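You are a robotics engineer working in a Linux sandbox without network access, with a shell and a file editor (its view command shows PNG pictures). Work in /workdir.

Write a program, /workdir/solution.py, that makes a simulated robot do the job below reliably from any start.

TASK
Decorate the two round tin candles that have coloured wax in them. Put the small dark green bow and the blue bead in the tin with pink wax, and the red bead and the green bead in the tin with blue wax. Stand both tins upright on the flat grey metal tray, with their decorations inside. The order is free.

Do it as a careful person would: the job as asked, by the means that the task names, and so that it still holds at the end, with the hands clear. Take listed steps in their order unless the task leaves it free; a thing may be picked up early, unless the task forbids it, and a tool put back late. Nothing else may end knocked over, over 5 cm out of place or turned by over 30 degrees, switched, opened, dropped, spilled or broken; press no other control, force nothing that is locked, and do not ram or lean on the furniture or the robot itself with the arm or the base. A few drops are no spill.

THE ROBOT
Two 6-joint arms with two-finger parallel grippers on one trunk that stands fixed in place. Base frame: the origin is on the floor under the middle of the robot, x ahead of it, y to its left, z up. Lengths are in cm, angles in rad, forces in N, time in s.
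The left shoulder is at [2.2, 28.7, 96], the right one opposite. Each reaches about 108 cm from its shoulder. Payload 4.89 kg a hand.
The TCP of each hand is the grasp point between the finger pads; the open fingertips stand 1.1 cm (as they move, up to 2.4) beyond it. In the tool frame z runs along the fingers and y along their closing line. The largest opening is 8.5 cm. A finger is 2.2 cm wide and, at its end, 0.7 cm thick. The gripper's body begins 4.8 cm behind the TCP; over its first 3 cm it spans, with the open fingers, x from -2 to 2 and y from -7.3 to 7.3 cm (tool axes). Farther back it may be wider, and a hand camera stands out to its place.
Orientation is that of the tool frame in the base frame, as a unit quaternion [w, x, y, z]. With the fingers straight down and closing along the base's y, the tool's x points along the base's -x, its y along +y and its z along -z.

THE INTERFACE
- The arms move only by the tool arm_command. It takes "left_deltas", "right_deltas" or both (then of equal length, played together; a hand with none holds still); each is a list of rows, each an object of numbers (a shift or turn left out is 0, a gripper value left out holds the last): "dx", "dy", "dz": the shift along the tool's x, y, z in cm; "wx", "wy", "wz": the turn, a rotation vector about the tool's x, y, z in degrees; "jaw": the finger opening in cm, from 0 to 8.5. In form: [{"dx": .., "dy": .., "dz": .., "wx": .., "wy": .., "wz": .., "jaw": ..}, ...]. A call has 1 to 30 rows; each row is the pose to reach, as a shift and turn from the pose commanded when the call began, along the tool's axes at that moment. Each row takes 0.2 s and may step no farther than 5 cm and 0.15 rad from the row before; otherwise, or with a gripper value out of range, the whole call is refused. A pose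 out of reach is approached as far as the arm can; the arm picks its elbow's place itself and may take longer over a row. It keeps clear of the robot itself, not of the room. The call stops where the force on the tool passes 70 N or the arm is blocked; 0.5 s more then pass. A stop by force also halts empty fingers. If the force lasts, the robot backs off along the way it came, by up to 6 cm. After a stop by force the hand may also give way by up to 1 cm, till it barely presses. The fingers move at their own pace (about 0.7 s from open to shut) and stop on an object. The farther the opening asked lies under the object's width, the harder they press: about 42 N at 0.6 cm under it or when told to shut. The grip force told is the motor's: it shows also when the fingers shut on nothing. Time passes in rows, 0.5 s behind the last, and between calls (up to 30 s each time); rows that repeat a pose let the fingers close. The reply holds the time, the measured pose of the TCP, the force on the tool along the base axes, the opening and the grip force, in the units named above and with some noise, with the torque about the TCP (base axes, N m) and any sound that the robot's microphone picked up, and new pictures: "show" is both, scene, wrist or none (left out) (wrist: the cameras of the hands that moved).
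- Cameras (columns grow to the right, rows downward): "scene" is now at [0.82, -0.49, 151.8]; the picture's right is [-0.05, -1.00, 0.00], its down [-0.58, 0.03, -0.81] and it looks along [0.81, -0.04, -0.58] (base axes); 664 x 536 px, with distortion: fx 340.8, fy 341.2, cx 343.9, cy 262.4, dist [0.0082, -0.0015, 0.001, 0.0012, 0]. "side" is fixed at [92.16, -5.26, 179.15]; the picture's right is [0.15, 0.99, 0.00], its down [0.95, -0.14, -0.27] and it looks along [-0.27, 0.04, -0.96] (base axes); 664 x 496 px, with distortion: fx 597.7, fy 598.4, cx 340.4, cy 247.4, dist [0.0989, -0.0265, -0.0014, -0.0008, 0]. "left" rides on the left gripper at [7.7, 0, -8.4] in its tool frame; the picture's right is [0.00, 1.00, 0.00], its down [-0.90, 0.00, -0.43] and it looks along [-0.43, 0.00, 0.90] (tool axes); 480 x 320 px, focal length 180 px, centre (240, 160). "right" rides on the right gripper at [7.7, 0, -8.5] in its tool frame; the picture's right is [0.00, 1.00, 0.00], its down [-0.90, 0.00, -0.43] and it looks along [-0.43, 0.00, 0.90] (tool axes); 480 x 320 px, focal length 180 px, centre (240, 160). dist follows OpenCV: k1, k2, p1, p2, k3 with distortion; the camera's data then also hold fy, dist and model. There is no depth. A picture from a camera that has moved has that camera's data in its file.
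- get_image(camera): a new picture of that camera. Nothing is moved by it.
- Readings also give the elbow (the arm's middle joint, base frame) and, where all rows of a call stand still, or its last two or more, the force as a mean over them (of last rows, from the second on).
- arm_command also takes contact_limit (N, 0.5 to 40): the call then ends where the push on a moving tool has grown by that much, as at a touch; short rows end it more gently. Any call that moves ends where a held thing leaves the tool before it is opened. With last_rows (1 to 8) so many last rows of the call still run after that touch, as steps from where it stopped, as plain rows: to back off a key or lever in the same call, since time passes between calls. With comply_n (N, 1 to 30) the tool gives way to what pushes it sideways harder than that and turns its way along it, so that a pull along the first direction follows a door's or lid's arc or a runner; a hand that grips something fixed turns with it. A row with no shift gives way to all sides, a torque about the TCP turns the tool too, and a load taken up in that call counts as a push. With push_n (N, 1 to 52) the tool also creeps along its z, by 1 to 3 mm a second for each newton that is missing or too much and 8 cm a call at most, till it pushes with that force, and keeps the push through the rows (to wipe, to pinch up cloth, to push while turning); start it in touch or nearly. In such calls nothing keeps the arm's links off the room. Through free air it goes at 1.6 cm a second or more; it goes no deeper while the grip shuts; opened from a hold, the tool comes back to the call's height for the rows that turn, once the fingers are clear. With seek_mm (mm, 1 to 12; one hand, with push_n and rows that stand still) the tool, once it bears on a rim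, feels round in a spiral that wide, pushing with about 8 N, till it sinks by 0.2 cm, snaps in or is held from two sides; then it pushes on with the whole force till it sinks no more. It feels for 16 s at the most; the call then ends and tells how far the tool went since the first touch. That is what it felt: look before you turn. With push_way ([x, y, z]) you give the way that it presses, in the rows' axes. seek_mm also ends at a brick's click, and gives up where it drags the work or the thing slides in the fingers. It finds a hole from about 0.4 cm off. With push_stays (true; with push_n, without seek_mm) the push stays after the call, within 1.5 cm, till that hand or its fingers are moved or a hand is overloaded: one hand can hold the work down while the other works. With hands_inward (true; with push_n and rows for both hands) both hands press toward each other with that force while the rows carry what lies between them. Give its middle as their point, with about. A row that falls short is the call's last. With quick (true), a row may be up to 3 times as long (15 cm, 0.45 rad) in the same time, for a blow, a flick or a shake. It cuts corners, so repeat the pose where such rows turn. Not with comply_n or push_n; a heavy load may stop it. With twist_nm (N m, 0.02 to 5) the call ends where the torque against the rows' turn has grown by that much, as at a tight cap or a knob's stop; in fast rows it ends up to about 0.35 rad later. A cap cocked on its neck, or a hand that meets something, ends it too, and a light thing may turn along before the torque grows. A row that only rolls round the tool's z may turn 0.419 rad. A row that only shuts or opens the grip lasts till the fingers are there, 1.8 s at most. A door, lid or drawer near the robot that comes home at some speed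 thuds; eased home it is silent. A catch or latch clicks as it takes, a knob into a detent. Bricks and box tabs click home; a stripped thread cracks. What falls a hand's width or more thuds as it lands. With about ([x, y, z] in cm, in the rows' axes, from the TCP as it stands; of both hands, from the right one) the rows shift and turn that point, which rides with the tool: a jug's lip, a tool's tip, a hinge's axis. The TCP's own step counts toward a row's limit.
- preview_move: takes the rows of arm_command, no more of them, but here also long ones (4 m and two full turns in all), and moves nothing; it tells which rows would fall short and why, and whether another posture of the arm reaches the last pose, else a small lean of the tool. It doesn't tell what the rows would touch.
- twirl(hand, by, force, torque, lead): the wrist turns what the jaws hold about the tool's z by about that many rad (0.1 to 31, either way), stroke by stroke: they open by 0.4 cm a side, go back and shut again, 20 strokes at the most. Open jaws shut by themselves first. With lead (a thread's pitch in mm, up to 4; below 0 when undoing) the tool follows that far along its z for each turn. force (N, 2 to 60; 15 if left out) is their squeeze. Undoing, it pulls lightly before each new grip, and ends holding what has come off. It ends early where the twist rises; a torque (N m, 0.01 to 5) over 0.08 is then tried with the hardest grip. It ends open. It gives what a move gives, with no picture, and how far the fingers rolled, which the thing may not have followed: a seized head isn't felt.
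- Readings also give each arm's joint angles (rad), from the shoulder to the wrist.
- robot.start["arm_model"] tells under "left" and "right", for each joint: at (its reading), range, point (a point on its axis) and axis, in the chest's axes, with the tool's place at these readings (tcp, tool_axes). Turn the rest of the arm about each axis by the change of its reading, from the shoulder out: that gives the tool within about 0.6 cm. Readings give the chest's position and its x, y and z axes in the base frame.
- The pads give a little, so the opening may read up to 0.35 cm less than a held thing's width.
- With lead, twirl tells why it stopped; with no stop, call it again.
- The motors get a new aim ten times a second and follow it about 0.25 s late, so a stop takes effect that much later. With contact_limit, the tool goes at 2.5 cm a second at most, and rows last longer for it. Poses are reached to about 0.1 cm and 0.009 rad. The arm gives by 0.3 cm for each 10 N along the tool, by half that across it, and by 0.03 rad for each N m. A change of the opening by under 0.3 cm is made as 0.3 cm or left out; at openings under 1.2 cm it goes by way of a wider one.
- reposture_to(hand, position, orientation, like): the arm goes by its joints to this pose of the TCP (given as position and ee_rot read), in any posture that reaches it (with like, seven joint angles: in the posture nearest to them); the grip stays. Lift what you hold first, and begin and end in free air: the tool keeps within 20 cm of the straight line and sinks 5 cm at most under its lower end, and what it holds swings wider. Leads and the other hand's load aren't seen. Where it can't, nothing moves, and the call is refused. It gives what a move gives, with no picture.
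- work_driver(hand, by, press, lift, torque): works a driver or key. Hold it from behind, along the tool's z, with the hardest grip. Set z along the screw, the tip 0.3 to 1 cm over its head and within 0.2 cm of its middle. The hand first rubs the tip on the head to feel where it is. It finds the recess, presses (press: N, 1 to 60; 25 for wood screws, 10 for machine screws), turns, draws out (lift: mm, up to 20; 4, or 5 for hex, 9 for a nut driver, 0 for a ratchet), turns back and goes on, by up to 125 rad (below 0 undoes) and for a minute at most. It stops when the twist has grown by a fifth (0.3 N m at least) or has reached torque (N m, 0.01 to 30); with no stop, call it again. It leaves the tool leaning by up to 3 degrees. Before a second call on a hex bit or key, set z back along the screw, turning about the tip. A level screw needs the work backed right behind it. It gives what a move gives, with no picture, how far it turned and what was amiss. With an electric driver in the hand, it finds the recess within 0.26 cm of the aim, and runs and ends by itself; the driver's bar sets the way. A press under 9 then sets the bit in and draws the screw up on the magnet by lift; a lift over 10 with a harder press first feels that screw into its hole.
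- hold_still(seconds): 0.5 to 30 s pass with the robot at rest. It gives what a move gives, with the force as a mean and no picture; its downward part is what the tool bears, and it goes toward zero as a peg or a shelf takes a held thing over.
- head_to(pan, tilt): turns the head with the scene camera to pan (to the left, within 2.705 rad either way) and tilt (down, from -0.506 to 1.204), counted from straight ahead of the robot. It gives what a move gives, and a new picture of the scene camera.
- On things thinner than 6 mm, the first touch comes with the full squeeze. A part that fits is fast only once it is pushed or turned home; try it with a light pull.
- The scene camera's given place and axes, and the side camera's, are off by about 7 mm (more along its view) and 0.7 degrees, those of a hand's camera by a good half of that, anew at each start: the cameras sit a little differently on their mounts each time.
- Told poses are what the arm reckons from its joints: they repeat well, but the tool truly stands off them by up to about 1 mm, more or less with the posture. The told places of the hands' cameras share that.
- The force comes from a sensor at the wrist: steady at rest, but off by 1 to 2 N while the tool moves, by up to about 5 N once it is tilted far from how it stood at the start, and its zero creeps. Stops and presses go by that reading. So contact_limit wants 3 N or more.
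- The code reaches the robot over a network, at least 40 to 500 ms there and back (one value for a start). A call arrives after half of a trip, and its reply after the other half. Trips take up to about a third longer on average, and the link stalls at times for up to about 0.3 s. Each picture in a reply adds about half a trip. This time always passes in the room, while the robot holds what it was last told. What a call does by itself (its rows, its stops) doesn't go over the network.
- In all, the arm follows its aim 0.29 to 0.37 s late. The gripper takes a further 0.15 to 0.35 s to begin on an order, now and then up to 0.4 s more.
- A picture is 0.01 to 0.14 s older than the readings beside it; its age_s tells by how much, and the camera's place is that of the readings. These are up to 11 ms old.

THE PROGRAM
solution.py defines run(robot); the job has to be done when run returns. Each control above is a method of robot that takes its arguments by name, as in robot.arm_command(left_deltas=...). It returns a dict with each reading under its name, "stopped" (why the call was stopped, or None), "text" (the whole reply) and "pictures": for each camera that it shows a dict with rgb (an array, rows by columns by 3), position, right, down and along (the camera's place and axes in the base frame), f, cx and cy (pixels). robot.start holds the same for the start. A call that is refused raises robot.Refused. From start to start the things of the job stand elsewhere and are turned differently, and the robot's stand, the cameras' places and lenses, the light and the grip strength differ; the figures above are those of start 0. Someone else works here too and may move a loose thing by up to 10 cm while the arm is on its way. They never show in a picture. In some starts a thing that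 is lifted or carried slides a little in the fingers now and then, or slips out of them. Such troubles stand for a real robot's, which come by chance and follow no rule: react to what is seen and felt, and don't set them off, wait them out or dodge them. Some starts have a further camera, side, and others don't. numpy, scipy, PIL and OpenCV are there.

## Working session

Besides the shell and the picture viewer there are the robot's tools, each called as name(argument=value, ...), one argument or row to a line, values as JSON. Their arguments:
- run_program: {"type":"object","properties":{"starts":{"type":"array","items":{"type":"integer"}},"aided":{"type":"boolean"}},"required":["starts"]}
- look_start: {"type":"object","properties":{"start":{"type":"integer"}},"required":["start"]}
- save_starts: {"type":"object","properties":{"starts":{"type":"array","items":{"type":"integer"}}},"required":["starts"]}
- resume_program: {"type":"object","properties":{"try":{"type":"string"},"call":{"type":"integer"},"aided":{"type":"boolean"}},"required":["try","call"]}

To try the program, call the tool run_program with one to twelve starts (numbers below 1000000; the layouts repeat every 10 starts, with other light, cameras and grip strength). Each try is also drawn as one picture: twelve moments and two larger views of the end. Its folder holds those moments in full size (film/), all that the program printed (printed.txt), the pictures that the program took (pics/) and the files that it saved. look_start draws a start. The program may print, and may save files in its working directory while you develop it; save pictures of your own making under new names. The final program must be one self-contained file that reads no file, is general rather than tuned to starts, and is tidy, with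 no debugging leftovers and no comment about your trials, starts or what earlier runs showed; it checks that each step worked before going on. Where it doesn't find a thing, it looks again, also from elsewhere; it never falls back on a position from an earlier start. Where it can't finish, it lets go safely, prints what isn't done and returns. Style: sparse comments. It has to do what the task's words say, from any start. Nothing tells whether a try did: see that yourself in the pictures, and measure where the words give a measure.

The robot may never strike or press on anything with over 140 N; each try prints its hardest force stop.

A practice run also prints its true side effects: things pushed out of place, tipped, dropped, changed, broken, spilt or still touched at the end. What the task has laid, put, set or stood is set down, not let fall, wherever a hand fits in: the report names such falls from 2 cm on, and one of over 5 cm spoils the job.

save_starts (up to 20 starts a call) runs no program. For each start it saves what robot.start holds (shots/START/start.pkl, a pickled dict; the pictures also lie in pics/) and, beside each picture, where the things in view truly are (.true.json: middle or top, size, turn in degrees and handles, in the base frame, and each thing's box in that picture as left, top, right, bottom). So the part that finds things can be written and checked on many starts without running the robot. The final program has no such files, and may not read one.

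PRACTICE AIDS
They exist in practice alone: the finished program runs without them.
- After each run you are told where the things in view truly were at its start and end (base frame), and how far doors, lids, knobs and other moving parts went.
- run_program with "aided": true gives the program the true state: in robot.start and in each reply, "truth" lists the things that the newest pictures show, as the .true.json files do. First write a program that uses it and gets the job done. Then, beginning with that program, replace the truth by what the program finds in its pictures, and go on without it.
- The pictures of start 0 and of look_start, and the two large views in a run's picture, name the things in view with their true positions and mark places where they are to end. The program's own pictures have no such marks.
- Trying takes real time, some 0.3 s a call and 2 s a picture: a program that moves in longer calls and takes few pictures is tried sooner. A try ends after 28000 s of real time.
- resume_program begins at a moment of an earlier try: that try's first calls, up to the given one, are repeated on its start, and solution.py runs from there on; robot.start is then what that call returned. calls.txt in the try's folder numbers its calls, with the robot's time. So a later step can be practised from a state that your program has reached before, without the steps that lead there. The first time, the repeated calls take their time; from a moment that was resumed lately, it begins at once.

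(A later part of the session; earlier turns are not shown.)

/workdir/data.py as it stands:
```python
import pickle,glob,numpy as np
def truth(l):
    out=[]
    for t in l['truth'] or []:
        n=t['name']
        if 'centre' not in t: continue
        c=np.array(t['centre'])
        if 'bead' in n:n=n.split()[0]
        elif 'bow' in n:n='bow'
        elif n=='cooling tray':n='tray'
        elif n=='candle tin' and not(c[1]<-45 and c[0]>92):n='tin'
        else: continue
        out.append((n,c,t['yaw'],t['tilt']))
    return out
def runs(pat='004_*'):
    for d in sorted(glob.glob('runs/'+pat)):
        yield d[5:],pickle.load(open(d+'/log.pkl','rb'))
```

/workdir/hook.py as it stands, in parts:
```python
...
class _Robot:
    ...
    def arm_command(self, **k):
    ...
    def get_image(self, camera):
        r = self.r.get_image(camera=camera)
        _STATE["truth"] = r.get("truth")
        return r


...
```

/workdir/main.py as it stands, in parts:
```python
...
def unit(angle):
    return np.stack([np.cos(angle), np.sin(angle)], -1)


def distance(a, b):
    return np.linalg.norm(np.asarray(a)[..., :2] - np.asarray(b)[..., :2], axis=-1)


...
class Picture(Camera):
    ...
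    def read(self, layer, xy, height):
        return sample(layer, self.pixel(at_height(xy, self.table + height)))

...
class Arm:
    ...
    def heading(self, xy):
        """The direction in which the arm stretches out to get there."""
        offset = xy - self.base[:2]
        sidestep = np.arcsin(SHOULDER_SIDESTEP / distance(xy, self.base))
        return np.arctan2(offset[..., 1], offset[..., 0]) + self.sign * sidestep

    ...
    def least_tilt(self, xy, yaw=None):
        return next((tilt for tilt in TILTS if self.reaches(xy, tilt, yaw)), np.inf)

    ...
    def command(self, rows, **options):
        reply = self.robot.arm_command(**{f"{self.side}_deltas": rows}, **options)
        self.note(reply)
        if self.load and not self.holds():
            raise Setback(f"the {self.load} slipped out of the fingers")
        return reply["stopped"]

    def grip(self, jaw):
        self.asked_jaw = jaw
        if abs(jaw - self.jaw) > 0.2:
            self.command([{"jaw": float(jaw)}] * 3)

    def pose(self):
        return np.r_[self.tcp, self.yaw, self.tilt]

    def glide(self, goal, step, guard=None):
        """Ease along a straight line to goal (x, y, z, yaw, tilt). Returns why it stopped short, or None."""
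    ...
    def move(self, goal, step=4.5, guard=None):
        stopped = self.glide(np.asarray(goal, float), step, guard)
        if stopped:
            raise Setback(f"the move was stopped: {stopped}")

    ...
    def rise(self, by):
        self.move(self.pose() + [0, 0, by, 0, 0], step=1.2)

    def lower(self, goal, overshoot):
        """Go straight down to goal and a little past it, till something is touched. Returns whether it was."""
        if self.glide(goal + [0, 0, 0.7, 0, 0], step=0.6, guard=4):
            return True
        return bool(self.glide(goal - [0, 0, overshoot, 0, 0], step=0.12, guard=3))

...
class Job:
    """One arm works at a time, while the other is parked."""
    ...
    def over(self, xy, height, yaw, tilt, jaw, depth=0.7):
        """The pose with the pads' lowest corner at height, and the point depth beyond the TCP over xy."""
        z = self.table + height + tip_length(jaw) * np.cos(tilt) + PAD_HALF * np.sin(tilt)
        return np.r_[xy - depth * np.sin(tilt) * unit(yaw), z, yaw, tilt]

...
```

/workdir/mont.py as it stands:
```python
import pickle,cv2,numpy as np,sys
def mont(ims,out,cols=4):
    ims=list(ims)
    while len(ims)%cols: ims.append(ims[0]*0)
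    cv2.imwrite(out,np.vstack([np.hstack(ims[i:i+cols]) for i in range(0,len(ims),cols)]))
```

```bash
cd /workdir; head -60 runs/005_start0/printed.txt | cut -c1-170; python3 ev.py main '005*'
```

```text
[6 #0] left tour 
      20.6 [66.07, 11.09, 93.5] jaw 3.2 3.23 F [-0.4, 0.1, 0.2]  
      30.6 [70.96, 13.69, 77.35] jaw None 3.23 F [-0.2, -0.2, 0.8] stopped in row 4 (left hand): the force on the tool changed by as much 
[41 #4] right tour 
[51 #8] right decorate bow
[58 #8] left pick bow
      71.3 [66.13, -9.61, 82.73] jaw 3.5999999999999996 3.6 F [-0.9, 0.4, 0.1]  
      80.6 [66.02, -9.74, 77.34] jaw None 3.6 F [-0.2, 0.0, 0.6] stopped in row 12 (left hand): the force on the tool changed by as muc 
      84.6 [66.02, -9.77, 77.53] jaw 0.0 2.08 F [-0.6, 0.3, 0.1]  
[86 #10] left lower_into pink tin blue bead
      100.0 [89.88, 1.7, 79.13] jaw 2.88 2.91 F [0.5, -0.4, 1.8]  
[102 #11] left check_tin pink tin
[108 #13] left check_sunk bow
[108 #13] left tour 
Trying again: the bow lies outside its tin
[129 #18] left decorate bow
[129 #18] left pick bow
      132.6 [93.94, 8.88, 82.68] jaw 3.5999999999999996 3.65 F [-1.2, -0.3, 0.1]  
      142.6 [93.98, 9.05, 77.51] jaw None 3.65 F [-0.9, 0.4, 1.0] stopped in row 12 (left hand): the force on the tool changed by as muc 
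      146.6 [94.09, 9.03, 77.72] jaw 0.0 1.25 F [-1.5, 0.7, 0.1]  
[148 #20] left lower_into pink tin blue bead
      160.0 [89.07, 1.94, 79.11] jaw 2.05 2.03 F [-0.3, -0.3, 0.6]  
[162 #21] left check_tin pink tin
[165 #22] left decorate blue bead
[165 #22] left pick blue bead
      173.4 [73.45, -14.7, 82.63] jaw 3.0300000000000002 3.04 F [-0.5, 0.1, 0.1]  
      181.4 [73.65, -14.9, 77.4] jaw None 3.04 F [-0.6, 0.0, 1.0] stopped in row 12 (left hand): the force on the tool changed by as muc 
      185.3 [73.62, -14.93, 77.61] jaw 0.0 1.36 F [-0.9, -0.2, 0.3]  
[187 #24] left lower_into pink tin bow
      200.1 [89.84, 1.65, 79.13] jaw 2.16 2.16 F [-0.7, -0.2, 0.2]  
[202 #25] left check_tin pink tin
[205 #26] left decorate red bead
[212 #26] right pick red bead
      223.7 [70.95, 5.55, 82.64] jaw 3.0300000000000002 3.07 F [-0.2, 0.0, 0.4]  
      232.3 [70.89, 5.49, 77.17] jaw None 3.07 F [0.3, 0.2, 1.1] stopped in row 15 (right hand): the force on the tool changed by as mu 
      236.2 [70.85, 5.5, 77.39] jaw 0.0 1.41 F [-0.8, -0.3, 0.5]  
[238 #28] right lower_into blue tin green bead
      253.0 [81.74, -33.19, 79.06] jaw 2.21 2.21 F [-0.2, -0.1, 1.1]  
[255 #29] right check_tin blue tin
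[258 #30] right decorate green bead
[258 #30] right pick green bead
      265.8 [85.05, -22.63, 82.7] jaw 2.8499999999999996 2.8 F [-0.2, -0.1, 0.2]  
      274.2 [85.11, -22.4, 77.19] jaw None 2.8 F [0.0, 0.2, 1.4] stopped in row 13 (right hand): the force on the tool changed by as mu 
      278.0 [85.19, -22.29, 77.41] jaw 0.0 1.2 F [0.5, 0.6, 0.5]  
[280 #32] right lower_into blue tin red bead
      291.4 [82.63, -33.12, 79.13] jaw 2.0 1.95 F [-0.3, -0.1, 0.4]  
[293 #33] right check_tin blue tin
[297 #34] right stand_on_tray pink tin
[302 #34] left pick pink tin 0.0
      313.2 [89.47, 1.8, 82.73] jaw 7.6 7.65 F [-1.3, -0.1, 0.6]  
      320.6 [89.43, 1.78, 77.51] jaw 4.6 5.63 F [-1.2, -0.3, 2.0]  
[330 #37] left set_down [68.94 28.9 ]
      334.9 [68.9, 28.9, 77.91] jaw None 5.63 F [-1.2, -0.3, 0.9] stopped in row 12 (left hand): the force on the tool changed by as muc 
      338.0 [68.9, 28.89, 78.01] jaw 7.23 7.28 F [-1.3, -0.3, 0.1]  
[340 #37] left check_tin pink tin
[343 #38] left stand_on_tray blue tin
[343 #38] left bring_to_middle blue tin
[348 #38] right pick blue tin 0.1
      357.5 [81.85, -33.06, 82.76] jaw 7.6 7.65 F [-0.2, 0.0, 0.0]  
      364.8 [81.69, -33.1, 77.53] jaw 4.6 5.6 F [-1.0, 0.6, 1.9]  
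005_start0 tray (array([0.  , 0.05]), 1, 0.72) 1.7 second None
005_start6 tray (array([ 0.05, -0.35]), 0, 0.74) 1.9 second None
('blue', 'close') 6 err [0.1  0.12 0.12] rad -0.07 yaw [0. 0. 0.] miss 0 / 5
('blue', 'survey') 12 err [0.19 0.34 0.35] rad -0.01 yaw [0. 0. 0.] miss 2 / 11
('bow', 'close') 9 err [0.12 0.17 0.18] rad -0.08 yaw [1.47 2.8  3.06] miss 0 / 9
('bow', 'survey') 11 err [0.19 0.67 0.76] rad 0.05 yaw [2.11 7.35 9.66] miss 0 / 10
('green', 'close') 9 err [0.15 0.21 0.21] rad -0.15 yaw [0. 0. 0.] miss 0 / 8
('green', 'survey') 11 err [0.27 0.57 0.65] rad 0.01 yaw [0. 0. 0.] miss 0 / 8
('red', 'close') 9 err [0.15 0.33 0.34] rad -0.16 yaw [0. 0. 0.] miss 0 / 8
('red', 'survey') 16 err [0.19 0.39 0.69] rad -0.04 yaw [0. 0. 0.] miss 0 / 13
('tin', 'close') 52 err [0.09 0.31 0.37] rad -0.0 yaw [0. 0. 0.] miss 0 / 43
('tin', 'survey') 32 err [0.22 0.68 1.09] rad 0.02 yaw [0. 0. 0.] miss 0 / 20
{('FP', 'bow'): 1, ('FP', 'blue bead'): 5, ('FP', 'green bead'): 1} 11
```

```bash
cd /workdir && cat > show.py <<'E'
import sys,pickle,cv2,numpy as np
from mont import mont
from data import truth
L=pickle.load(open(f'runs/{sys.argv[1]}/log.pkl','rb'))
idx=eval('list(np.r_['+sys.argv[2]+'])');crop=len(sys.argv)>3
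ims=[]
for i in idx:
    l=L[i];im=np.ascontiguousarray(l['shot']['rgb'][...,::-1])
    if crop: im=cv2.resize(im[70:230,120:360],(480,320),interpolation=cv2.INTER_CUBIC)
    cv2.putText(im,f"{i} t{l['t']:.0f} {l['tag'][:30]}",(4,16),0,.55,(0,0,255),2);ims.append(im)
    print(i,l['tag'],l['shot']['tcp'],[(t[0],t[1].tolist(),t[3]) for t in truth(l)])
mont(ims,'v/a.png',min(4,len(ims)) if len(ims)!=6 else 3)
E
python3 show.py 005_start0 8:13,17 c; sed -n 30,62p runs/005_start0/calls.txt | cut -c1-260
```

```text
8 pick bow [66.08 -9.62 82.72] [('bow', [66.3, -9.6, 75.2], 0), ('tin', [90.2, 1.7, 76.3], 0), ('blue', [73.8, -14.9, 75.7], 0), ('tray', [73.5, 31.2, 75.6], 0), ('red', [71.2, 5.5, 75.7], 0), ('tin', [82.3, -33.3, 76.3], 0), ('green', [85.4, -22.4, 75.6], 0), ('cream', [78.0, -25.0, 75.5], 0)]
9 pick bow [66.1  -9.5  81.07] [('bow', [66.3, -9.6, 75.2], 0), ('tin', [90.2, 1.7, 76.3], 0), ('blue', [73.8, -14.9, 75.7], 0), ('tray', [73.5, 31.2, 75.6], 0), ('red', [71.2, 5.5, 75.7], 0), ('tin', [82.3, -33.3, 76.3], 0), ('green', [85.4, -22.4, 75.6], 0), ('cream', [78.0, -25.0, 75.5], 0)]
10 lower_into pink tin blue bead [92.56  0.68 81.22] [('bow', [93.4, 0.6, 79.1], 14), ('tin', [90.2, 1.7, 76.3], 0), ('blue', [73.8, -14.9, 75.7], 0), ('tray', [73.5, 31.2, 75.6], 0), ('red', [71.2, 5.5, 75.7], 0), ('tin', [82.3, -33.3, 76.3], 0), ('green', [85.4, -22.4, 75.6], 0), ('cream', [78.0, -25.0, 75.5], 0)]
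11 check_tin pink tin [90.08  1.71 82.65] [('bow', [94.1, 8.9, 75.2], 0), ('tin', [90.0, 1.7, 76.3], 0), ('blue', [73.8, -14.9, 75.7], 0), ('tray', [73.5, 31.2, 75.6], 0), ('red', [71.2, 5.5, 75.7], 0), ('tin', [82.3, -33.3, 76.3], 0), ('green', [85.4, -22.4, 75.6], 0)]
12 check_tin pink tin [93.6   2.31 82.69] [('bow', [94.1, 8.9, 75.2], 0), ('tin', [90.0, 1.7, 76.3], 0), ('blue', [73.8, -14.9, 75.7], 0), ('tray', [73.5, 31.2, 75.6], 0), ('red', [71.2, 5.5, 75.7], 0), ('tin', [82.3, -33.3, 76.3], 0), ('green', [85.4, -22.4, 75.6], 0)]
17 tour  [93.81  8.79 82.59] [('bow', [94.1, 8.9, 75.2], 0), ('tin', [90.0, 1.7, 76.3], 0), ('blue', [73.8, -14.9, 75.7], 0), ('tray', [73.5, 31.2, 75.6], 0), ('red', [71.2, 5.5, 75.7], 0), ('tin', [82.3, -33.3, 76.3], 0), ('green', [85.4, -22.4, 75.6], 0)]
30 68.9 s get_image
31 71.3 s arm_command
32 73.8 s arm_command
33 74.0 s get_image
34 75.2 s arm_command
35 77.6 s arm_command
36 80.6 s arm_command
37 81.6 s arm_command
38 82.6 s arm_command
39 84.6 s arm_command
40 86.3 s arm_command
41 89.3 s arm_command
42 93.0 s arm_command
43 93.1 s get_image
44 95.2 s arm_command
45 98.2 s arm_command
46 100.0 s arm_command
47 101.7 s arm_command
48 103.9 s arm_command
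49 104.9 s arm_command
50 105.1 s get_image
51 107.6 s arm_command
52 107.8 s get_image
53 109.7 s arm_command
54 113.1 s arm_command
55 113.2 s get_image
56 115.2 s arm_command
57 115.4 s get_image
58 117.8 s arm_command
59 117.9 s get_image
60 120.0 s arm_command
61 120.1 s get_image
62 124.9 s arm_command
```

View /workdir/v/a.png

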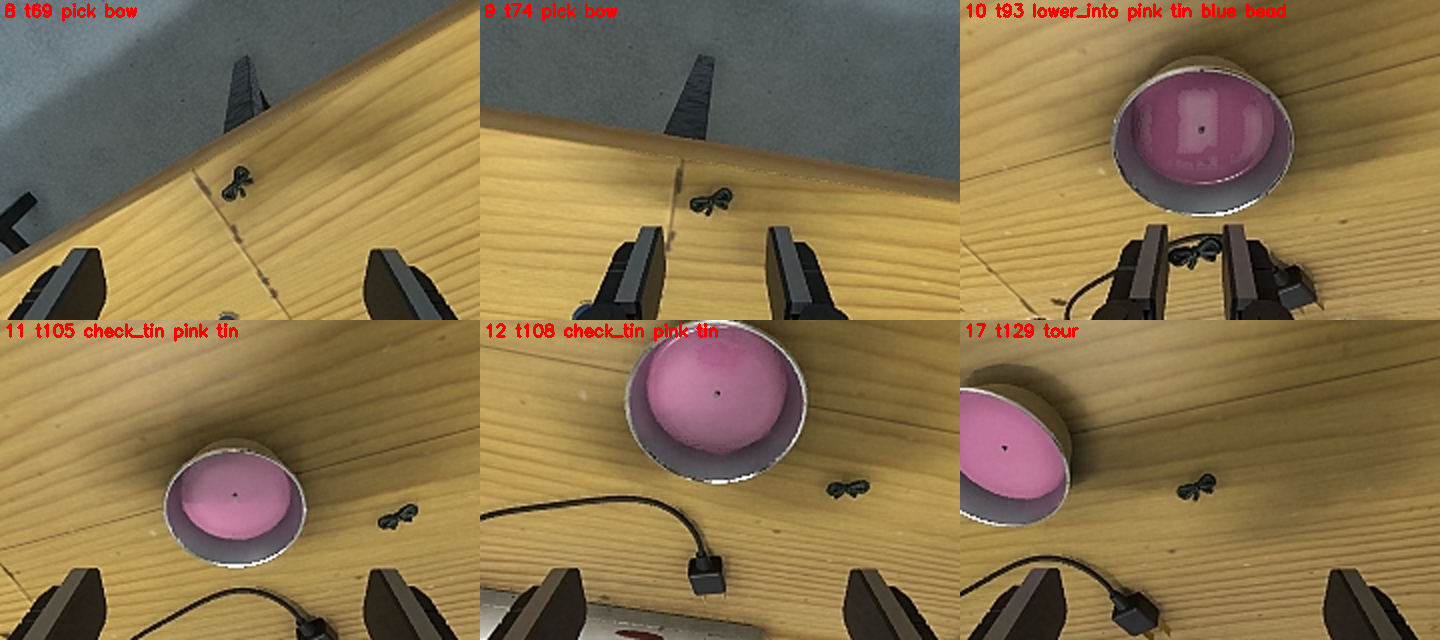

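```bash
cd /workdir && cat > solution.py <<'E'
import numpy as np,pickle
def run(robot):
    L=[]
    def show(r,tag):
        p=robot.get_image(camera='left')
        b=[(t['name'],t['centre'],t['tilt']) for t in p['truth'] if 'bow' in t['name'] or t['name']=='candle tin']
        print(tag,r['t'],r['left_position'],r['left_width'],r['left_ft_force'],r['stopped'],b[:2],'left_position' in p)
        L.append(dict(shot=dict(p['pictures']['left'],tcp=r['left_position']),tag=tag,t=r['t'],truth=p['truth']))
    show(robot.start,'start')
    show(robot.arm_command(left_deltas=[{'jaw':2.88}]*3),'open')
    show(robot.arm_command(left_deltas=[{'dz':-1},{'dz':-2}]),'up')
    show(robot.arm_command(left_deltas=[{'dz':-1},{'dz':-1.6}]),'up')
    show(robot.arm_command(left_deltas=[{'jaw':4}]*3),'open')
    show(robot.arm_command(left_deltas=[{'jaw':8.5}]*3),'open')
    pickle.dump(L,open('log.pkl','wb'))
E
```

```text
(no output)
```

resume_program(
  try="005_start0",
  call=45,
  aided=true,
)

```text
start 0: the program ran to its end; ended at 108 s after 11 calls; force stops 0; side effects: none; picture: runs/006_start0/film.png
truly, at the start (base frame, cm): green resin bow middle [66.3, -9.6, 75.2], turned 121.0 degrees; candle tin middle [90.2, 1.7, 76.3], turned 45.0 degrees; blue glass bead middle [73.8, -14.9, 75.7], turned 53.0 degrees; cooling tray middle [73.5, 31.2, 75.6], turned -63.0 degrees; red glass bead middle [71.2, 5.5, 75.7], turned 115.0 degrees; candle tin middle [82.3, -33.3, 76.3], turned 172.0 degrees; green glass bead middle [85.4, -22.4, 75.6], turned -16.0 degrees; cream glass bead middle [78.0, -25.0, 75.5], turned -90.0 degrees
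truly, at the end (base frame, cm): green resin bow middle [98.2, 7.0, 75.2], turned -84.0 degrees; candle tin middle [90.1, 1.7, 76.3], turned 44.0 degrees; blue glass bead middle [73.8, -14.9, 75.7], turned 53.0 degrees; cooling tray middle [73.5, 31.2, 75.6], turned -63.0 degrees; red glass bead middle [71.2, 5.5, 75.7], turned 115.0 degrees; candle tin middle [82.3, -33.3, 76.3], turned 172.0 degrees; green glass bead middle [85.4, -22.4, 75.6], turned -16.0 degrees; glue gun plug middle [101.3, 3.2, 75.7], turned -69.0 degrees; orange socket button middle [109.4, 1.7, 78.1], slid to -0.0 (shut 0.0, open 0.3); red socket button middle [109.0, -3.9, 78.1], slid to -0.0 (shut 0.0, open 0.3); glue gun cord middle [107.6, -7.7, 76.3]; green socket button middle [108.5, -9.6, 78.1], slid to -0.0 (shut 0.0, open 0.3); power strip middle [110.4, -9.2, 76.5], turned -95.0 degrees; yellow socket button middle [108.1, -15.1, 78.1], slid to -0.0 (shut 0.0, open 0.3); kitchen scale tare button middle [93.9, 27.5, 76.9], slid to -0.0 (shut 0.0, open 0.2); glue gun middle [117.2, -2.9, 78.0], turned -104.0 degrees
truly, parts that move: kitchen scale tare button slides from 0 (shut) to 2 (open) mm: -0 at the start, -0 to -0 on the way, -0 at the end; hot plate dial turns from 0 (shut) to 243 (open) degrees: 0 at the start, 0 to 0 on the way, 0 at the end; red socket button slides from 0 (shut) to 3 (open) mm: -0 at the start, -0 to -0 on the way, -0 at the end; green socket button slides from 0 (shut) to 3 (open) mm: -0 at the start, -0 to -0 on the way, -0 at the end; orange socket button slides from 0 (shut) to 3 (open) mm: -0 at the start, -0 to -0 on the way, -0 at the end; yellow socket button slides from 0 (shut) to 3 (open) mm: -0 at the start, -0 to -0 on the way, -0 at the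 end
start 98.2 [89.88, 1.67, 79.08] 2.08 [-0.2, -0.2, 0.4] None [('green resin bow', [90.4, 1.7, 76.9], 7), ('candle tin', [90.2, 1.7, 76.3], 0)] False
open 100.2 [89.89, 1.68, 79.14] 2.91 [-0.1, -0.4, 1.6] None [('green resin bow', [98.2, 7.0, 75.2], 180), ('candle tin', [90.1, 1.7, 76.3], 0)] False
up 101.5 [89.71, 1.78, 81.1] 2.91 [-0.4, -0.4, -0.1] None [('green resin bow', [98.2, 7.0, 75.2], 180), ('candle tin', [90.1, 1.7, 76.3], 0)] False
up 102.9 [89.5, 1.78, 82.66] 2.91 [-0.5, 0.1, 0.5] None [('green resin bow', [98.2, 7.0, 75.2], 180), ('candle tin', [90.1, 1.7, 76.3], 0)] False
open 104.9 [89.5, 1.78, 82.65] 4.0 [-0.4, -0.3, -0.4] None [('green resin bow', [98.2, 7.0, 75.2], 180), ('candle tin', [90.1, 1.7, 76.3], 0)] False
open 107.3 [89.5, 1.78, 82.64] 8.51 [-0.5, -0.1, -0.3] None [('green resin bow', [98.2, 7.0, 75.2], 180), ('candle tin', [90.1, 1.7, 76.3], 0)] False
```

```bash
cd /workdir && cat > t1.py <<'E'


def run(robot):
    st = dict(robot.start)
    st.setdefault("arm_model", {"left": {"point": [[6, 42, 0]]}, "right": {"point": [[6, -42, 0]]}})
    st.setdefault("chest position", [0, 0, 96])
    for k in ("position", "ee_rot", "width"):
        st.setdefault("right_" + k, st["left_" + k])
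    class R:
        start, Refused, arm_command, get_image = st, robot.Refused, robot.arm_command, robot.get_image
    j = Job(R); a = j.arm; j.table = 75.1
    def bow():
        t = [t for t in robot.get_image(camera="left")["truth"] if "bow" in t["name"]][0]
        return np.array(t["centre"]), np.radians(t["yaw"]), t["tilt"]
    a.rise(2.5)
    spot = np.array([80., 12.])
    for i, (longaxis, mode) in enumerate([(1, 0), (1, 0), (1, 0), (1, 1), (1, 1), (0, 0), (0, 0), (0, 0), (1, 0)]):
        a.move(j.over(spot, 3.6, a.heading(spot), 0.1 * (i % 2), a.jaw))
        a.move(j.over(spot, 1.3, a.heading(spot), 0.1 * (i % 2), a.jaw), step=.5)
        b0 = bow(); w = a.jaw
        if mode: a.grip(w - .3); a.command([{"jaw": w - .1}] * 3)
        a.grip(w + .8); b1 = bow()
        print(i, "mode", mode, "width", w, b0[0], b0[2], "->", b1[0], b1[2], "moved", distance(b0[0], b1[0]).round(1))
        a.rise(2.5); a.grip(3.6)
        h = a.heading(b1[0][:2]); yaw = h + (b1[1] + longaxis * np.pi / 2 - h + np.pi / 2) % np.pi - np.pi / 2
        t = a.least_tilt(b1[0][:2], yaw)
        a.move(j.over(b1[0][:2], 3.6, yaw, t, 1.2))
        a.lower(j.over(b1[0][:2], 0, yaw, t, a.jaw), .5)
        g = a.pose() + [0, 0, .2, 0, 0]; a.move(g); a.move(g); a.grip(0); a.rise(3.4)
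E
cat main.py t1.py > solution.py
```

```text
(no output)
```

resume_program(
  try="005_start0",
  call=45,
  aided=true,
)

```text
start 0: the program ran to its end; ended at 307 s after 131 calls; force stops 0; side effects: bow is still touched; picture: runs/007_start0/film.png
truly, at the start (base frame, cm): green resin bow middle [66.3, -9.6, 75.2], turned 121.0 degrees; candle tin middle [90.2, 1.7, 76.3], turned 45.0 degrees; blue glass bead middle [73.8, -14.9, 75.7], turned 53.0 degrees; cooling tray middle [73.5, 31.2, 75.6], turned -63.0 degrees; red glass bead middle [71.2, 5.5, 75.7], turned 115.0 degrees; candle tin middle [82.3, -33.3, 76.3], turned 172.0 degrees; green glass bead middle [85.4, -22.4, 75.6], turned -16.0 degrees; cream glass bead middle [78.0, -25.0, 75.5], turned -90.0 degrees
truly, at the end (base frame, cm): green resin bow middle [79.8, 12.0, 78.6], turned -28.0 degrees; candle tin middle [90.2, 1.7, 76.3], turned 45.0 degrees; blue glass bead middle [73.8, -14.9, 75.7], turned 53.0 degrees; cooling tray middle [73.5, 31.2, 75.6], turned -63.0 degrees; red glass bead middle [71.2, 5.5, 75.7], turned 115.0 degrees; candle tin middle [82.3, -33.3, 76.3], turned 172.0 degrees; green glass bead middle [85.4, -22.4, 75.6], turned -16.0 degrees; kitchen scale tare button middle [93.9, 27.5, 76.9], slid to -0.0 (shut 0.0, open 0.2); glue gun plug middle [101.3, 3.3, 75.7], turned -70.0 degrees; kitchen scale middle [102.5, 33.0, 75.9], turned -90.0 degrees; glue gun cord middle [107.6, -7.7, 76.3]; power strip middle [110.4, -9.2, 76.5], turned -95.0 degrees; cream glass bead middle [78.0, -25.0, 75.5], turned -90.0 degrees; glue gun middle [117.2, -2.9, 78.0], turned -104.0 degrees; maroon pigment pot lid middle [121.2, 9.0,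 77.5], turned -90.0 degrees; maroon pigment pot middle [121.2, 9.0, 76.3], turned -90.0 degrees
truly, parts that move: red socket button slides from 0 (shut) to 3 (open) mm: -0 at the start, -0 to -0 on the way, -0 at the end; kitchen scale tare button slides from 0 (shut) to 2 (open) mm: -0 at the start, -0 to -0 on the way, -0 at the end
0 mode 0 width 2.08 [80.2 12.1 76.4] 0 -> [79.9 12.1 75.2] 0 moved 0.3
1 mode 0 width 2.0 [80.1 12.  76.5] 6 -> [80.1 11.9 75.2] 0 moved 0.1
2 mode 0 width 2.0 [80.  12.  76.3] 0 -> [79.7 12.1 75.2] 0 moved 0.3
3 mode 1 width 2.0 [80.2 12.  76.5] 5 -> [80.3 12.  75.2] 0 moved 0.1
4 mode 1 width 2.0 [80.  12.1 76.4] 0 -> [80.  12.3 75.2] 0 moved 0.2
5 mode 0 width 2.0 [80.2 12.  76.4] 5 -> [80.  12.1 75.2] 0 moved 0.2
6 mode 0 width 1.25 [79.9 12.1 76.4] 0 -> [80.1 12.  75.2] 0 moved 0.2
7 mode 0 width 1.25 [80.1 12.  76.5] 6 -> [80.2 12.2 75.2] 0 moved 0.2
8 mode 0 width 1.25 [80.  12.1 76.4] 0 -> [79.8 12.  75.2] 0 moved 0.2
```

```bash
cd /workdir && python3 - <<'E'
from data import *
for n,L in runs('00[35]*'):
    last=None
    for i,l in enumerate(L):
        T=truth(l);b=[t for t in T if t[0]=='bow'];tins=[t for t in T if t[0]=='tin']
        if not b or not tins:continue
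        b=b[0];t=min(tins,key=lambda t:np.linalg.norm(t[1]-b[1]))
        d=(b[1]-t[1]).round(1)
        if np.hypot(*d[:2])<3.5 and (last is None or np.abs(d-last).max()>.15):print(n,i,l['tag'],d,'r',np.hypot(*d[:2]).round(2),'yaw',b[2],'tilt',b[3]);last=d
E
python3 show.py 005_start0 21,25,37,49,29,33,44,50 c >/dev/null
```

```text
003_start0 14 carry bow [ 2.9 -0.9  2. ] r 3.04 yaw 162.0 tilt 10
003_start0 15 over bow [-0.7  0.3  2.1] r 0.76 yaw 163.0 tilt 10
003_start0 16 touch bow [-0.6  0.2  0.2] r 0.63 yaw 163.0 tilt 10
003_start0 17 left bow [-0.8  0.2 -0.2] r 0.82 yaw 165.0 tilt 39
003_start0 18 look bow [-0.9  1.  -0.1] r 1.35 yaw -102.0 tilt 90
003_start0 28 look blue [-0.4  1.1 -0.3] r 1.17 yaw -126.0 tilt 90
003_start0 54 carry pinkT [ 0.   1.  -0.3] r 1.0 yaw -126.0 tilt 90
003_start0 63 carry pinkT [ 0.4  1.  -0.3] r 1.08 yaw -153.0 tilt 90
003_start0 72 carry pinkT [ 0.   1.  -0.3] r 1.0 yaw -131.0 tilt 90
003_start0 97 look blueT [-0.4  0.9 -0.3] r 0.98 yaw -108.0 tilt 90
003_start1 14 carry bow [ 2.5 -1.2  2. ] r 2.77 yaw -26.0 tilt 1
003_start1 15 over bow [-0.7  0.4  2. ] r 0.81 yaw -26.0 tilt 1
003_start1 16 touch bow [-0.8  0.3  0.3] r 0.85 yaw -25.0 tilt 0
003_start1 17 left bow [-0.8  0.4 -0.2] r 0.89 yaw -25.0 tilt 33
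003_start1 25 touch blue [-1.1  0.3 -0.1] r 1.14 yaw -33.0 tilt 31
003_start1 26 left blue [-1.2  0.1 -0.3] r 1.2 yaw -43.0 tilt 32
003_start1 51 carry pinkT [-1.1 -0.5 -0.2] r 1.21 yaw -13.0 tilt 32
005_start0 10 lower_into pink tin blue bead [ 3.2 -1.1  2.8] r 3.38 yaw 94.0 tilt 14
005_start0 20 lower_into pink tin blue bead [ 2.9 -0.8  2.5] r 3.01 yaw 162.0 tilt 0
005_start0 21 check_tin pink tin [-1.1  0.2 -0.2] r 1.12 yaw 165.0 tilt 29
005_start0 36 pick pink tin 0.0 [-1.1 -0.1 -0.2] r 1.1 yaw -175.0 tilt 30
005_start6 11 check_tin pink tin [ 0.8  0.4 -0.3] r 0.89 yaw 71.0 tilt 90
005_start6 26 pick pink tin 0.0 [ 0.7  0.6 -0.3] r 0.92 yaw 84.0 tilt 90
```

View /workdir/v/a.png

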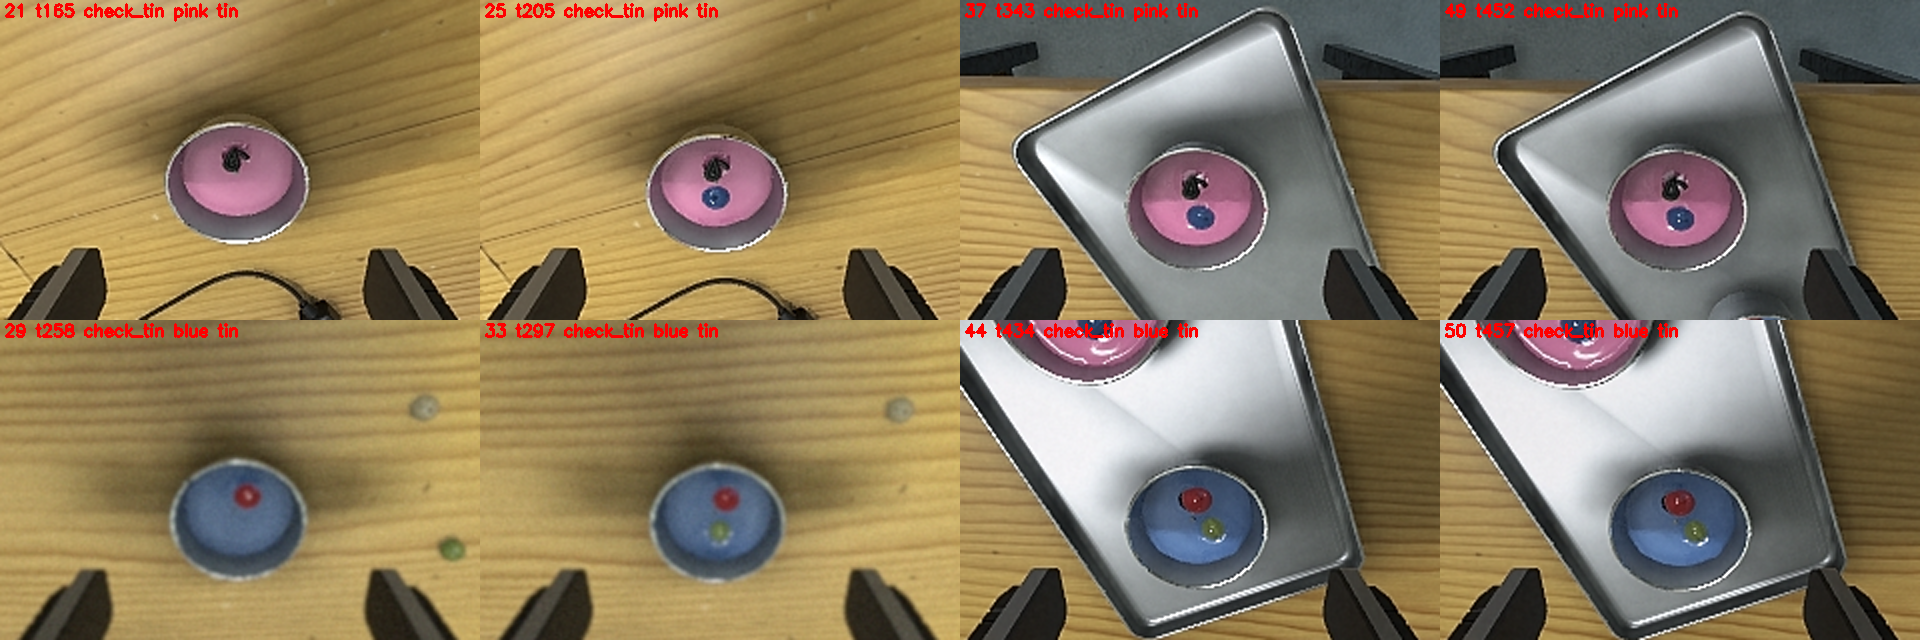

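```bash
cd /workdir && cat > t1.py <<'E'


def run(robot):
    st = dict(robot.start)
    st.setdefault("arm_model", {"left": {"point": [[6, 42, 0]]}, "right": {"point": [[6, -42, 0]]}})
    st.setdefault("chest position", [0, 0, 96])
    for k in ("position", "ee_rot", "width"):
        st.setdefault("right_" + k, st["left_" + k])
    class R:
        start, Refused, arm_command, get_image = st, robot.Refused, robot.arm_command, robot.get_image
    j = Job(R); a = j.arm; j.table = 75.1
    def state():
        T = robot.get_image(camera="left")["truth"]
        t = [t for t in T if "bow" in t["name"]][0]
        tin = [t for t in T if t["name"] == "candle tin" and abs(t["centre"][1]) < 10][0]
        return np.array(t["centre"]), np.radians(t["yaw"]), t["tilt"], np.array(tin["centre"])
    first = True
    for i, (off, height, opening) in enumerate([(0, 1.6, .4), (0, 2.6, .8), (0, 1.6, .4), (.3, 1.6, .4), (0, 1.6, .4), (-.3, 1.6, .4), (0, 1.6, .8), (0, 1.6, .8), (0, 1.6, .4), (0, 1.6, .4)]):
        b = state(); tin = b[3][:2]; h = a.heading(tin); t = a.least_tilt(tin)
        if not first:
            a.move(j.over(tin, 3.6, h, t, a.jaw, 2.0))
            b = state()
            aim = tin + (tin + off * unit(h) - b[0][:2])
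            a.move(j.over(aim, 3.6, h, t, a.jaw, 2.0))
            a.glide(j.over(aim, height, h, t, a.jaw, 2.0), .3, 3)
        first = False
        b0 = state(); w = a.jaw
        a.grip(w + opening); b1 = state()
        print(i, off, height, opening, "width", w, (b0[0] - b0[3]).round(1), b0[2], "->", (b1[0] - b1[3]).round(1), b1[2], "tin moved", (b1[3] - b0[3]).round(1))
        a.rise(2.5)
        b1 = state(); xy = b1[0][:2]; inside = distance(xy, b1[3]) < 2.5
        h = a.heading(xy); yaw = h + (b1[1] + (not inside) * np.pi / 2 - h + np.pi / 2) % np.pi - np.pi / 2
        t = a.least_tilt(xy, yaw)
        a.grip(2.0 if inside else 3.6)
        if inside:
            d = xy - b1[3][:2]; xy = b1[3][:2] + d * min(1, .6 / max(np.linalg.norm(d), .01))
        a.move(j.over(xy, 3.6, yaw, t, 1.2, 2.0 if inside else .7))
        if inside:
            a.glide(j.over(xy, max(b1[0][2] - 75.45, .9), yaw, t, 1.2, 2.0), .2, 3)
        else:
            a.lower(j.over(xy, 0, yaw, t, a.jaw), .5)
            g = a.pose() + [0, 0, .2, 0, 0]; a.move(g); a.move(g)
        a.grip(0); a.rise(2.6 if inside else 3.4)
        if a.jaw < .3:
            print("could not regrasp"); break
E
cat main.py t1.py > solution.py
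```

```text
(no output)
```

resume_program(
  try="005_start0",
  call=45,
  aided=true,
)

```text
start 0: the program ran to its end; ended at 113 s after 11 calls; force stops 0; side effects: candle tin was let fall 3 cm into its place; picture: runs/008_start0/film.png
truly, at the start (base frame, cm): green resin bow middle [66.3, -9.6, 75.2], turned 121.0 degrees; candle tin middle [90.2, 1.7, 76.3], turned 45.0 degrees; blue glass bead middle [73.8, -14.9, 75.7], turned 53.0 degrees; cooling tray middle [73.5, 31.2, 75.6], turned -63.0 degrees; red glass bead middle [71.2, 5.5, 75.7], turned 115.0 degrees; candle tin middle [82.3, -33.3, 76.3], turned 172.0 degrees; green glass bead middle [85.4, -22.4, 75.6], turned -16.0 degrees; cream glass bead middle [78.0, -25.0, 75.5], turned -90.0 degrees
truly, at the end (base frame, cm): green resin bow middle [90.7, 1.8, 76.0], turned 105.0 degrees; candle tin middle [90.1, 1.6, 76.3], turned 45.0 degrees; blue glass bead middle [73.8, -14.9, 75.7], turned 53.0 degrees; cooling tray middle [73.5, 31.2, 75.6], turned -63.0 degrees; red glass bead middle [71.2, 5.5, 75.7], turned 115.0 degrees; candle tin middle [82.3, -33.3, 76.3], turned 172.0 degrees; green glass bead middle [85.4, -22.4, 75.6], turned -16.0 degrees; glue gun plug middle [101.3, 3.3, 75.7], turned -70.0 degrees; red socket button middle [109.0, -3.9, 78.1], slid to -0.0 (shut 0.0, open 0.3); glue gun cord middle [107.6, -7.7, 76.3]; power strip middle [110.4, -9.2, 76.5], turned -95.0 degrees; glue gun middle [117.2, -2.9, 78.0], turned -104.0 degrees; kitchen scale tare button middle [93.9, 27.5, 76.9], slid to -0.0 (shut 0.0, open 0.2); cream glass bead middle [78.0, -25.0, 75.5], turned -90.0 degrees; hot plate plug middle [111.2, -23.0, 79.1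], turned -95.0 degrees; kitchen scale middle [102.5, 33.0, 75.9], turned -90.0 degrees
truly, parts that move: red socket button slides from 0 (shut) to 3 (open) mm: -0 at the start, -0 to -0 on the way, -0 at the end; kitchen scale tare button slides from 0 (shut) to 2 (open) mm: -0 at the start, -0 to -0 on the way, -0 at the end
0 0 1.6 0.4 width 2.08 [0.2 0.  0.6] 7 -> [ 0.5  0.1 -0.2] 60 tin moved [0. 0. 0.]
could not regrasp
```

```bash
cd /workdir && python3 - <<'E'
s=open('t1.py').read()
s=s[:s.index('    first = True')]+'''    a.rise(2.5)
    spot = np.array([80., 12.])
    a.move(j.over(spot, 3.6, a.heading(spot), 0, a.jaw)); a.move(j.over(spot, .3, a.heading(spot), 0, a.jaw), step=.6); a.grip(3); a.rise(3.5)
    for jaw, height, tilt in ((1.9, 1.6, .12), (2.5, 1.6, .12), (1.9, 1.6, .22), (1.9, 2.0, .12)):
        a.grip(jaw)
        for ang in (0, 180, 90, 270):
            tin = state()[3][:2]; h = a.heading(tin)
            a.move(j.over(tin, 3.6, h, tilt, a.jaw, 2.0)); a.move(j.over(tin, height, h, tilt, a.jaw, 2.0), step=.5)
            t0 = state()[3]
            g = j.over(tin + 1.8 * unit(h + np.radians(ang)), height, h, tilt, a.jaw, 2.0)
            a.move(g, step=.25); a.move(g)
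            t1 = state()[3]
            print("jaw", a.jaw, "h", height, "tilt", tilt, "dir", ang, "play", (1.8 - (t1 - t0)[:2] @ unit(h + np.radians(ang))).round(2), "moved", (t1 - t0).round(1), "first", (t0[:2] - tin).round(1))
            a.move(j.over(t1[:2], height, h, tilt, a.jaw, 2.0), step=.5); a.rise(2)
'''
open('t1.py','w').write(s)
E
cat main.py t1.py > solution.py
```

```text
(no output)
```

resume_program(
  try="005_start0",
  call=45,
  aided=true,
)

```text
start 0: the program crashed; ended at 114 s after 10 calls; force stops 0; side effects: none; picture: runs/009_start0/film.png
truly, at the start (base frame, cm): green resin bow middle [66.3, -9.6, 75.2], turned 121.0 degrees; candle tin middle [90.2, 1.7, 76.3], turned 45.0 degrees; blue glass bead middle [73.8, -14.9, 75.7], turned 53.0 degrees; cooling tray middle [73.5, 31.2, 75.6], turned -63.0 degrees; red glass bead middle [71.2, 5.5, 75.7], turned 115.0 degrees; candle tin middle [82.3, -33.3, 76.3], turned 172.0 degrees; green glass bead middle [85.4, -22.4, 75.6], turned -16.0 degrees; cream glass bead middle [78.0, -25.0, 75.5], turned -90.0 degrees
truly, at the end (base frame, cm): candle tin middle [90.2, 1.7, 76.3], turned 45.0 degrees; blue glass bead middle [73.8, -14.9, 75.7], turned 53.0 degrees; cooling tray middle [73.5, 31.2, 75.6], turned -63.0 degrees; red glass bead middle [71.2, 5.5, 75.7], turned 115.0 degrees; candle tin middle [82.3, -33.3, 76.3], turned 172.0 degrees; green glass bead middle [85.4, -22.4, 75.6], turned -16.0 degrees; glue gun plug middle [101.3, 3.3, 75.7], turned -70.0 degrees; glue gun cord middle [107.6, -7.7, 76.3]; power strip middle [110.4, -9.2, 76.5], turned -95.0 degrees; kitchen scale tare button middle [93.9, 27.5, 76.9], slid to -0.0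 (shut 0.0, open 0.2); glue gun middle [117.2, -2.9, 78.0], turned -104.0 degrees; cream glass bead middle [78.0, -25.0, 75.5], turned -90.0 degrees; hot plate plug middle [111.2, -23.0, 79.1], turned -95.0 degrees; kitchen scale middle [102.5, 33.0, 75.9], turned -90.0 degrees; white paint jar lid middle [126.7, -1.4, 78.7], turned -66.0 degrees; white paint jar middle [126.7, -1.4, 77.0], turned -66.0 degrees
truly, parts that move: red socket button slides from 0 (shut) to 3 (open) mm: -0 at the start, -0 to -0 on the way, -0 at the end; kitchen scale tare button slides from 0 (shut) to 2 (open) mm: -0 at the start, -0 to -0 on the way, -0 at the end
Traceback (most recent call last):
  File "solution.py", line 919, in run
    t0 = state()[3]
         ~~~~~^^
  File "solution.py", line 908, in state
    t = [t for t in T if "bow" in t["name"]][0]
        ~~~~~~~~~~~~~~~~~~~~~~~~~~~~~~~~~~~~^^^
IndexError: list index out of range
```

```bash
cd /workdir && python3 - <<'E'
s=open('t1.py').read()
s=s.replace('''        t = [t for t in T if "bow" in t["name"]][0]\n''','').replace('return np.array(t["centre"]), np.radians(t["yaw"]), t["tilt"], np.array(tin["centre"])','return 0, 0, 0, np.array(tin["centre"])')
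open('t1.py','w').write(s)
E
cat main.py t1.py > solution.py
```

```text
(no output)
```

resume_program(
  try="005_start0",
  call=45,
  aided=true,
)

```text
start 0: the program crashed; ended at 163 s after 52 calls; force stops 0; side effects: none; picture: runs/010_start0/film.png
truly, at the start (base frame, cm): green resin bow middle [66.3, -9.6, 75.2], turned 121.0 degrees; candle tin middle [90.2, 1.7, 76.3], turned 45.0 degrees; blue glass bead middle [73.8, -14.9, 75.7], turned 53.0 degrees; cooling tray middle [73.5, 31.2, 75.6], turned -63.0 degrees; red glass bead middle [71.2, 5.5, 75.7], turned 115.0 degrees; candle tin middle [82.3, -33.3, 76.3], turned 172.0 degrees; green glass bead middle [85.4, -22.4, 75.6], turned -16.0 degrees; cream glass bead middle [78.0, -25.0, 75.5], turned -90.0 degrees
truly, at the end (base frame, cm): candle tin middle [91.5, 1.4, 76.3], turned 52.0 degrees; blue glass bead middle [73.8, -14.9, 75.7], turned 53.0 degrees; cooling tray middle [73.5, 31.2, 75.6], turned -63.0 degrees; red glass bead middle [71.2, 5.5, 75.7], turned 115.0 degrees; candle tin middle [82.3, -33.3, 76.3], turned 172.0 degrees; green glass bead middle [85.4, -22.4, 75.6], turned -16.0 degrees; glue gun plug middle [101.3, 3.3, 75.7], turned -70.0 degrees; glue gun cord middle [107.6, -7.7, 76.3]; power strip middle [110.4, -9.2, 76.5], turned -95.0 degrees; glue gun middle [117.2, -2.9, 78.0], turned -104.0 degrees; kitchen scale tare button middle [93.9, 27.5, 76.9], slid to -0.0 (shut 0.0, open 0.2); cream glass bead middle [78.0, -25.0, 75.5], turned -90.0 degrees; hot plate plug middle [111.2, -23.0, 79.1], turned -95.0 degrees; kitchen scale middle [102.5, 33.0, 75.9], turned -90.0 degrees; white paint jar lid middle [126.7, -1.4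, 78.7], turned -66.0 degrees; white paint jar middle [126.7, -1.4, 77.0], turned -66.0 degrees
truly, parts that move: red socket button slides from 0 (shut) to 3 (open) mm: -0 at the start, -0 to -0 on the way, -0 at the end; kitchen scale tare button slides from 0 (shut) to 2 (open) mm: -0 at the start, -0 to -0 on the way, -0 at the end; yellow socket button slides from 0 (shut) to 3 (open) mm: -0 at the start, -0 to -0 on the way, -0 at the end
jaw 1.92 h 1.6 tilt 0.12 dir 0 play 0.66 moved [ 1.1 -0.3  0. ] first [0. 0.]
jaw 1.89 h 1.6 tilt 0.12 dir 180 play 0.41 moved [-1.3  0.5  0. ] first [0. 0.]
jaw 1.92 h 1.6 tilt 0.12 dir 90 play 0.09 moved [0.3 1.7 0. ] first [0. 0.]
jaw 1.92 h 1.6 tilt 0.12 dir 270 play 0.19 moved [-0.6 -1.5  0. ] first [0. 0.]
jaw 2.53 h 1.6 tilt 0.12 dir 0 play 0.09 moved [ 1.6 -0.6  0.1] first [0.1 0. ]
Traceback (most recent call last):
  File "solution.py", line 923, in run
    a.move(j.over(t1[:2], height, h, tilt, a.jaw, 2.0), step=.5); a.rise(2)
                                                                  ~~~~~~^^^
  File "solution.py", line 426, in rise
    self.move(self.pose() + [0, 0, by, 0, 0], step=1.2)
    ~~~~~~~~~^^^^^^^^^^^^^^^^^^^^^^^^^^^^^^^^^^^^^^^^^^
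  File "solution.py", line 414, in move
    stopped = self.glide(np.asarray(goal, float), step, guard)
  File "solution.py", line 410, in glide
    raise Setback("the arm fell short")
<run_path>.Setback: the arm fell short
```

```bash
cd /workdir && python3 - <<'E'
s=open('t1.py').read()
s=s.replace('((1.9, 1.6, .12), (2.5, 1.6, .12), (1.9, 1.6, .22), (1.9, 2.0, .12))','((1.9, 2.0, .22), (2.5, 2.0, .22), (1.9, 2.0, 0), (2.5, 2.0, 0), (1.9, 1.8, 0), (1.9, 2.2, 0), (1.9, 2.4, 0),(1.9, 1.6, 0))').replace('(0, 180, 90, 270)','(180, 0, 90, 270)')
s=s.replace('''        a.grip(jaw)
''','''        a.grip(jaw)
        if tilt == 0 and state()[3][0] > 84:
            tin = state()[3][:2]; h = a.heading(tin); a.grip(1.5)
            a.move(j.over(tin, 3.6, h, .22, a.jaw, 2.0)); a.move(j.over(tin, 1.7, h, .22, a.jaw, 2.0), step=.5)
            a.move(j.over(np.array([80., 0]), 1.7, h, .22, a.jaw, 2.0), step=.6); a.rise(2); a.grip(jaw)
''').replace('j.table = 75.1','j.table = 75.0')
s=s.replace('''            print("jaw", a.jaw, "h", height, "tilt", tilt, "dir", ang, "play", (1.8 - (t1 - t0)[:2] @ unit(h + np.radians(ang))).round(2), "moved", (t1 - t0).round(1), "first", (t0[:2] - tin).round(1))''','''            print(*(["\\njaw", a.jaw, "h", height, "tilt", tilt] if ang == 180 else []), ang, ":", (1.8 - (t1 - t0)[:2] @ unit(h + np.radians(ang))).round(2), end="  ")''')
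open('t1.py','w').write(s)
E
cat main.py t1.py > solution.py
```

```text
(no output)
```

resume_program(
  try="005_start0",
  call=45,
  aided=true,
)

```text
start 0: the program ran to its end; ended at 466 s after 318 calls; force stops 0; side effects: none; picture: runs/011_start0/film.png
truly, at the start (base frame, cm): green resin bow middle [66.3, -9.6, 75.2], turned 121.0 degrees; candle tin middle [90.2, 1.7, 76.3], turned 45.0 degrees; blue glass bead middle [73.8, -14.9, 75.7], turned 53.0 degrees; cooling tray middle [73.5, 31.2, 75.6], turned -63.0 degrees; red glass bead middle [71.2, 5.5, 75.7], turned 115.0 degrees; candle tin middle [82.3, -33.3, 76.3], turned 172.0 degrees; green glass bead middle [85.4, -22.4, 75.6], turned -16.0 degrees; cream glass bead middle [78.0, -25.0, 75.5], turned -90.0 degrees
truly, at the end (base frame, cm): green resin bow middle [80.2, 12.0, 75.2], turned 100.0 degrees; candle tin middle [80.9, 1.3, 76.3], turned 44.0 degrees; blue glass bead middle [73.8, -14.9, 75.7], turned 53.0 degrees; cooling tray middle [73.5, 31.2, 75.6], turned -63.0 degrees; red glass bead middle [71.2, 5.5, 75.7], turned 115.0 degrees; candle tin middle [82.3, -33.3, 76.3], turned 172.0 degrees; green glass bead middle [85.4, -22.4, 75.6], turned -16.0 degrees; glue gun plug middle [101.3, 3.3, 75.7], turned -70.0 degrees; cream glass bead middle [78.0, -25.0, 75.5], turned -90.0 degrees; glue gun cord middle [107.6, -7.7, 76.3]; kitchen scale tare button middle [93.9, 27.5, 76.9], slid to -0.0 (shut 0.0, open 0.2); power strip middle [110.4, -9.2, 76.5], turned -95.0 degrees; glue gun middle [117.2, -2.9, 78.0], turned -104.0 degrees; kitchen scale middle [102.5, 33.0, 75.9], turned -90.0 degrees; hot plate plug middle [111.2, -23.0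, 79.1], turned -95.0 degrees
truly, parts that move: red socket button slides from 0 (shut) to 3 (open) mm: -0 at the start, -0 to -0 on the way, -0 at the end; kitchen scale tare button slides from 0 (shut) to 2 (open) mm: -0 at the start, -0 to -0 on the way, -0 at the end; yellow socket button slides from 0 (shut) to 3 (open) mm: -0 at the start, -0 to -0 on the way, -0 at the end; orange socket button slides from 0 (shut) to 3 (open) mm: -0 at the start, -0 to -0 on the way, -0 at the end; green socket button slides from 0 (shut) to 3 (open) mm: -0 at the start, -0 to -0 on the way, -0 at the end

jaw 1.92 h 2.0 tilt 0.22 180 : 0.73  0 : 0.79  90 : 0.21  270 : 0.36  
jaw 2.48 h 2.0 tilt 0.22 180 : 0.59  0 : 0.31  90 : 0.69  270 : 0.06  
jaw 1.89 h 2.0 tilt 0 180 : 0.59  0 : 0.54  90 : 0.18  270 : 0.35  
jaw 2.48 h 2.0 tilt 0 180 : 0.66  0 : -0.04  90 : -0.0  270 : 0.09  
jaw 1.89 h 1.8 tilt 0 180 : 0.5  0 : 0.54  90 : 0.09  270 : 0.28  
jaw 1.89 h 2.2 tilt 0 180 : 0.63  0 : 0.66  90 : 0.41  270 : 0.63  
jaw 1.89 h 2.4 tilt 0 180 : 0.72  0 : 0.89  90 : 0.54  270 : 0.72  
jaw 1.89 h 1.6 tilt 0 180 : 0.37  0 : 0.44  90 : -0.0  270 : 0.22
```

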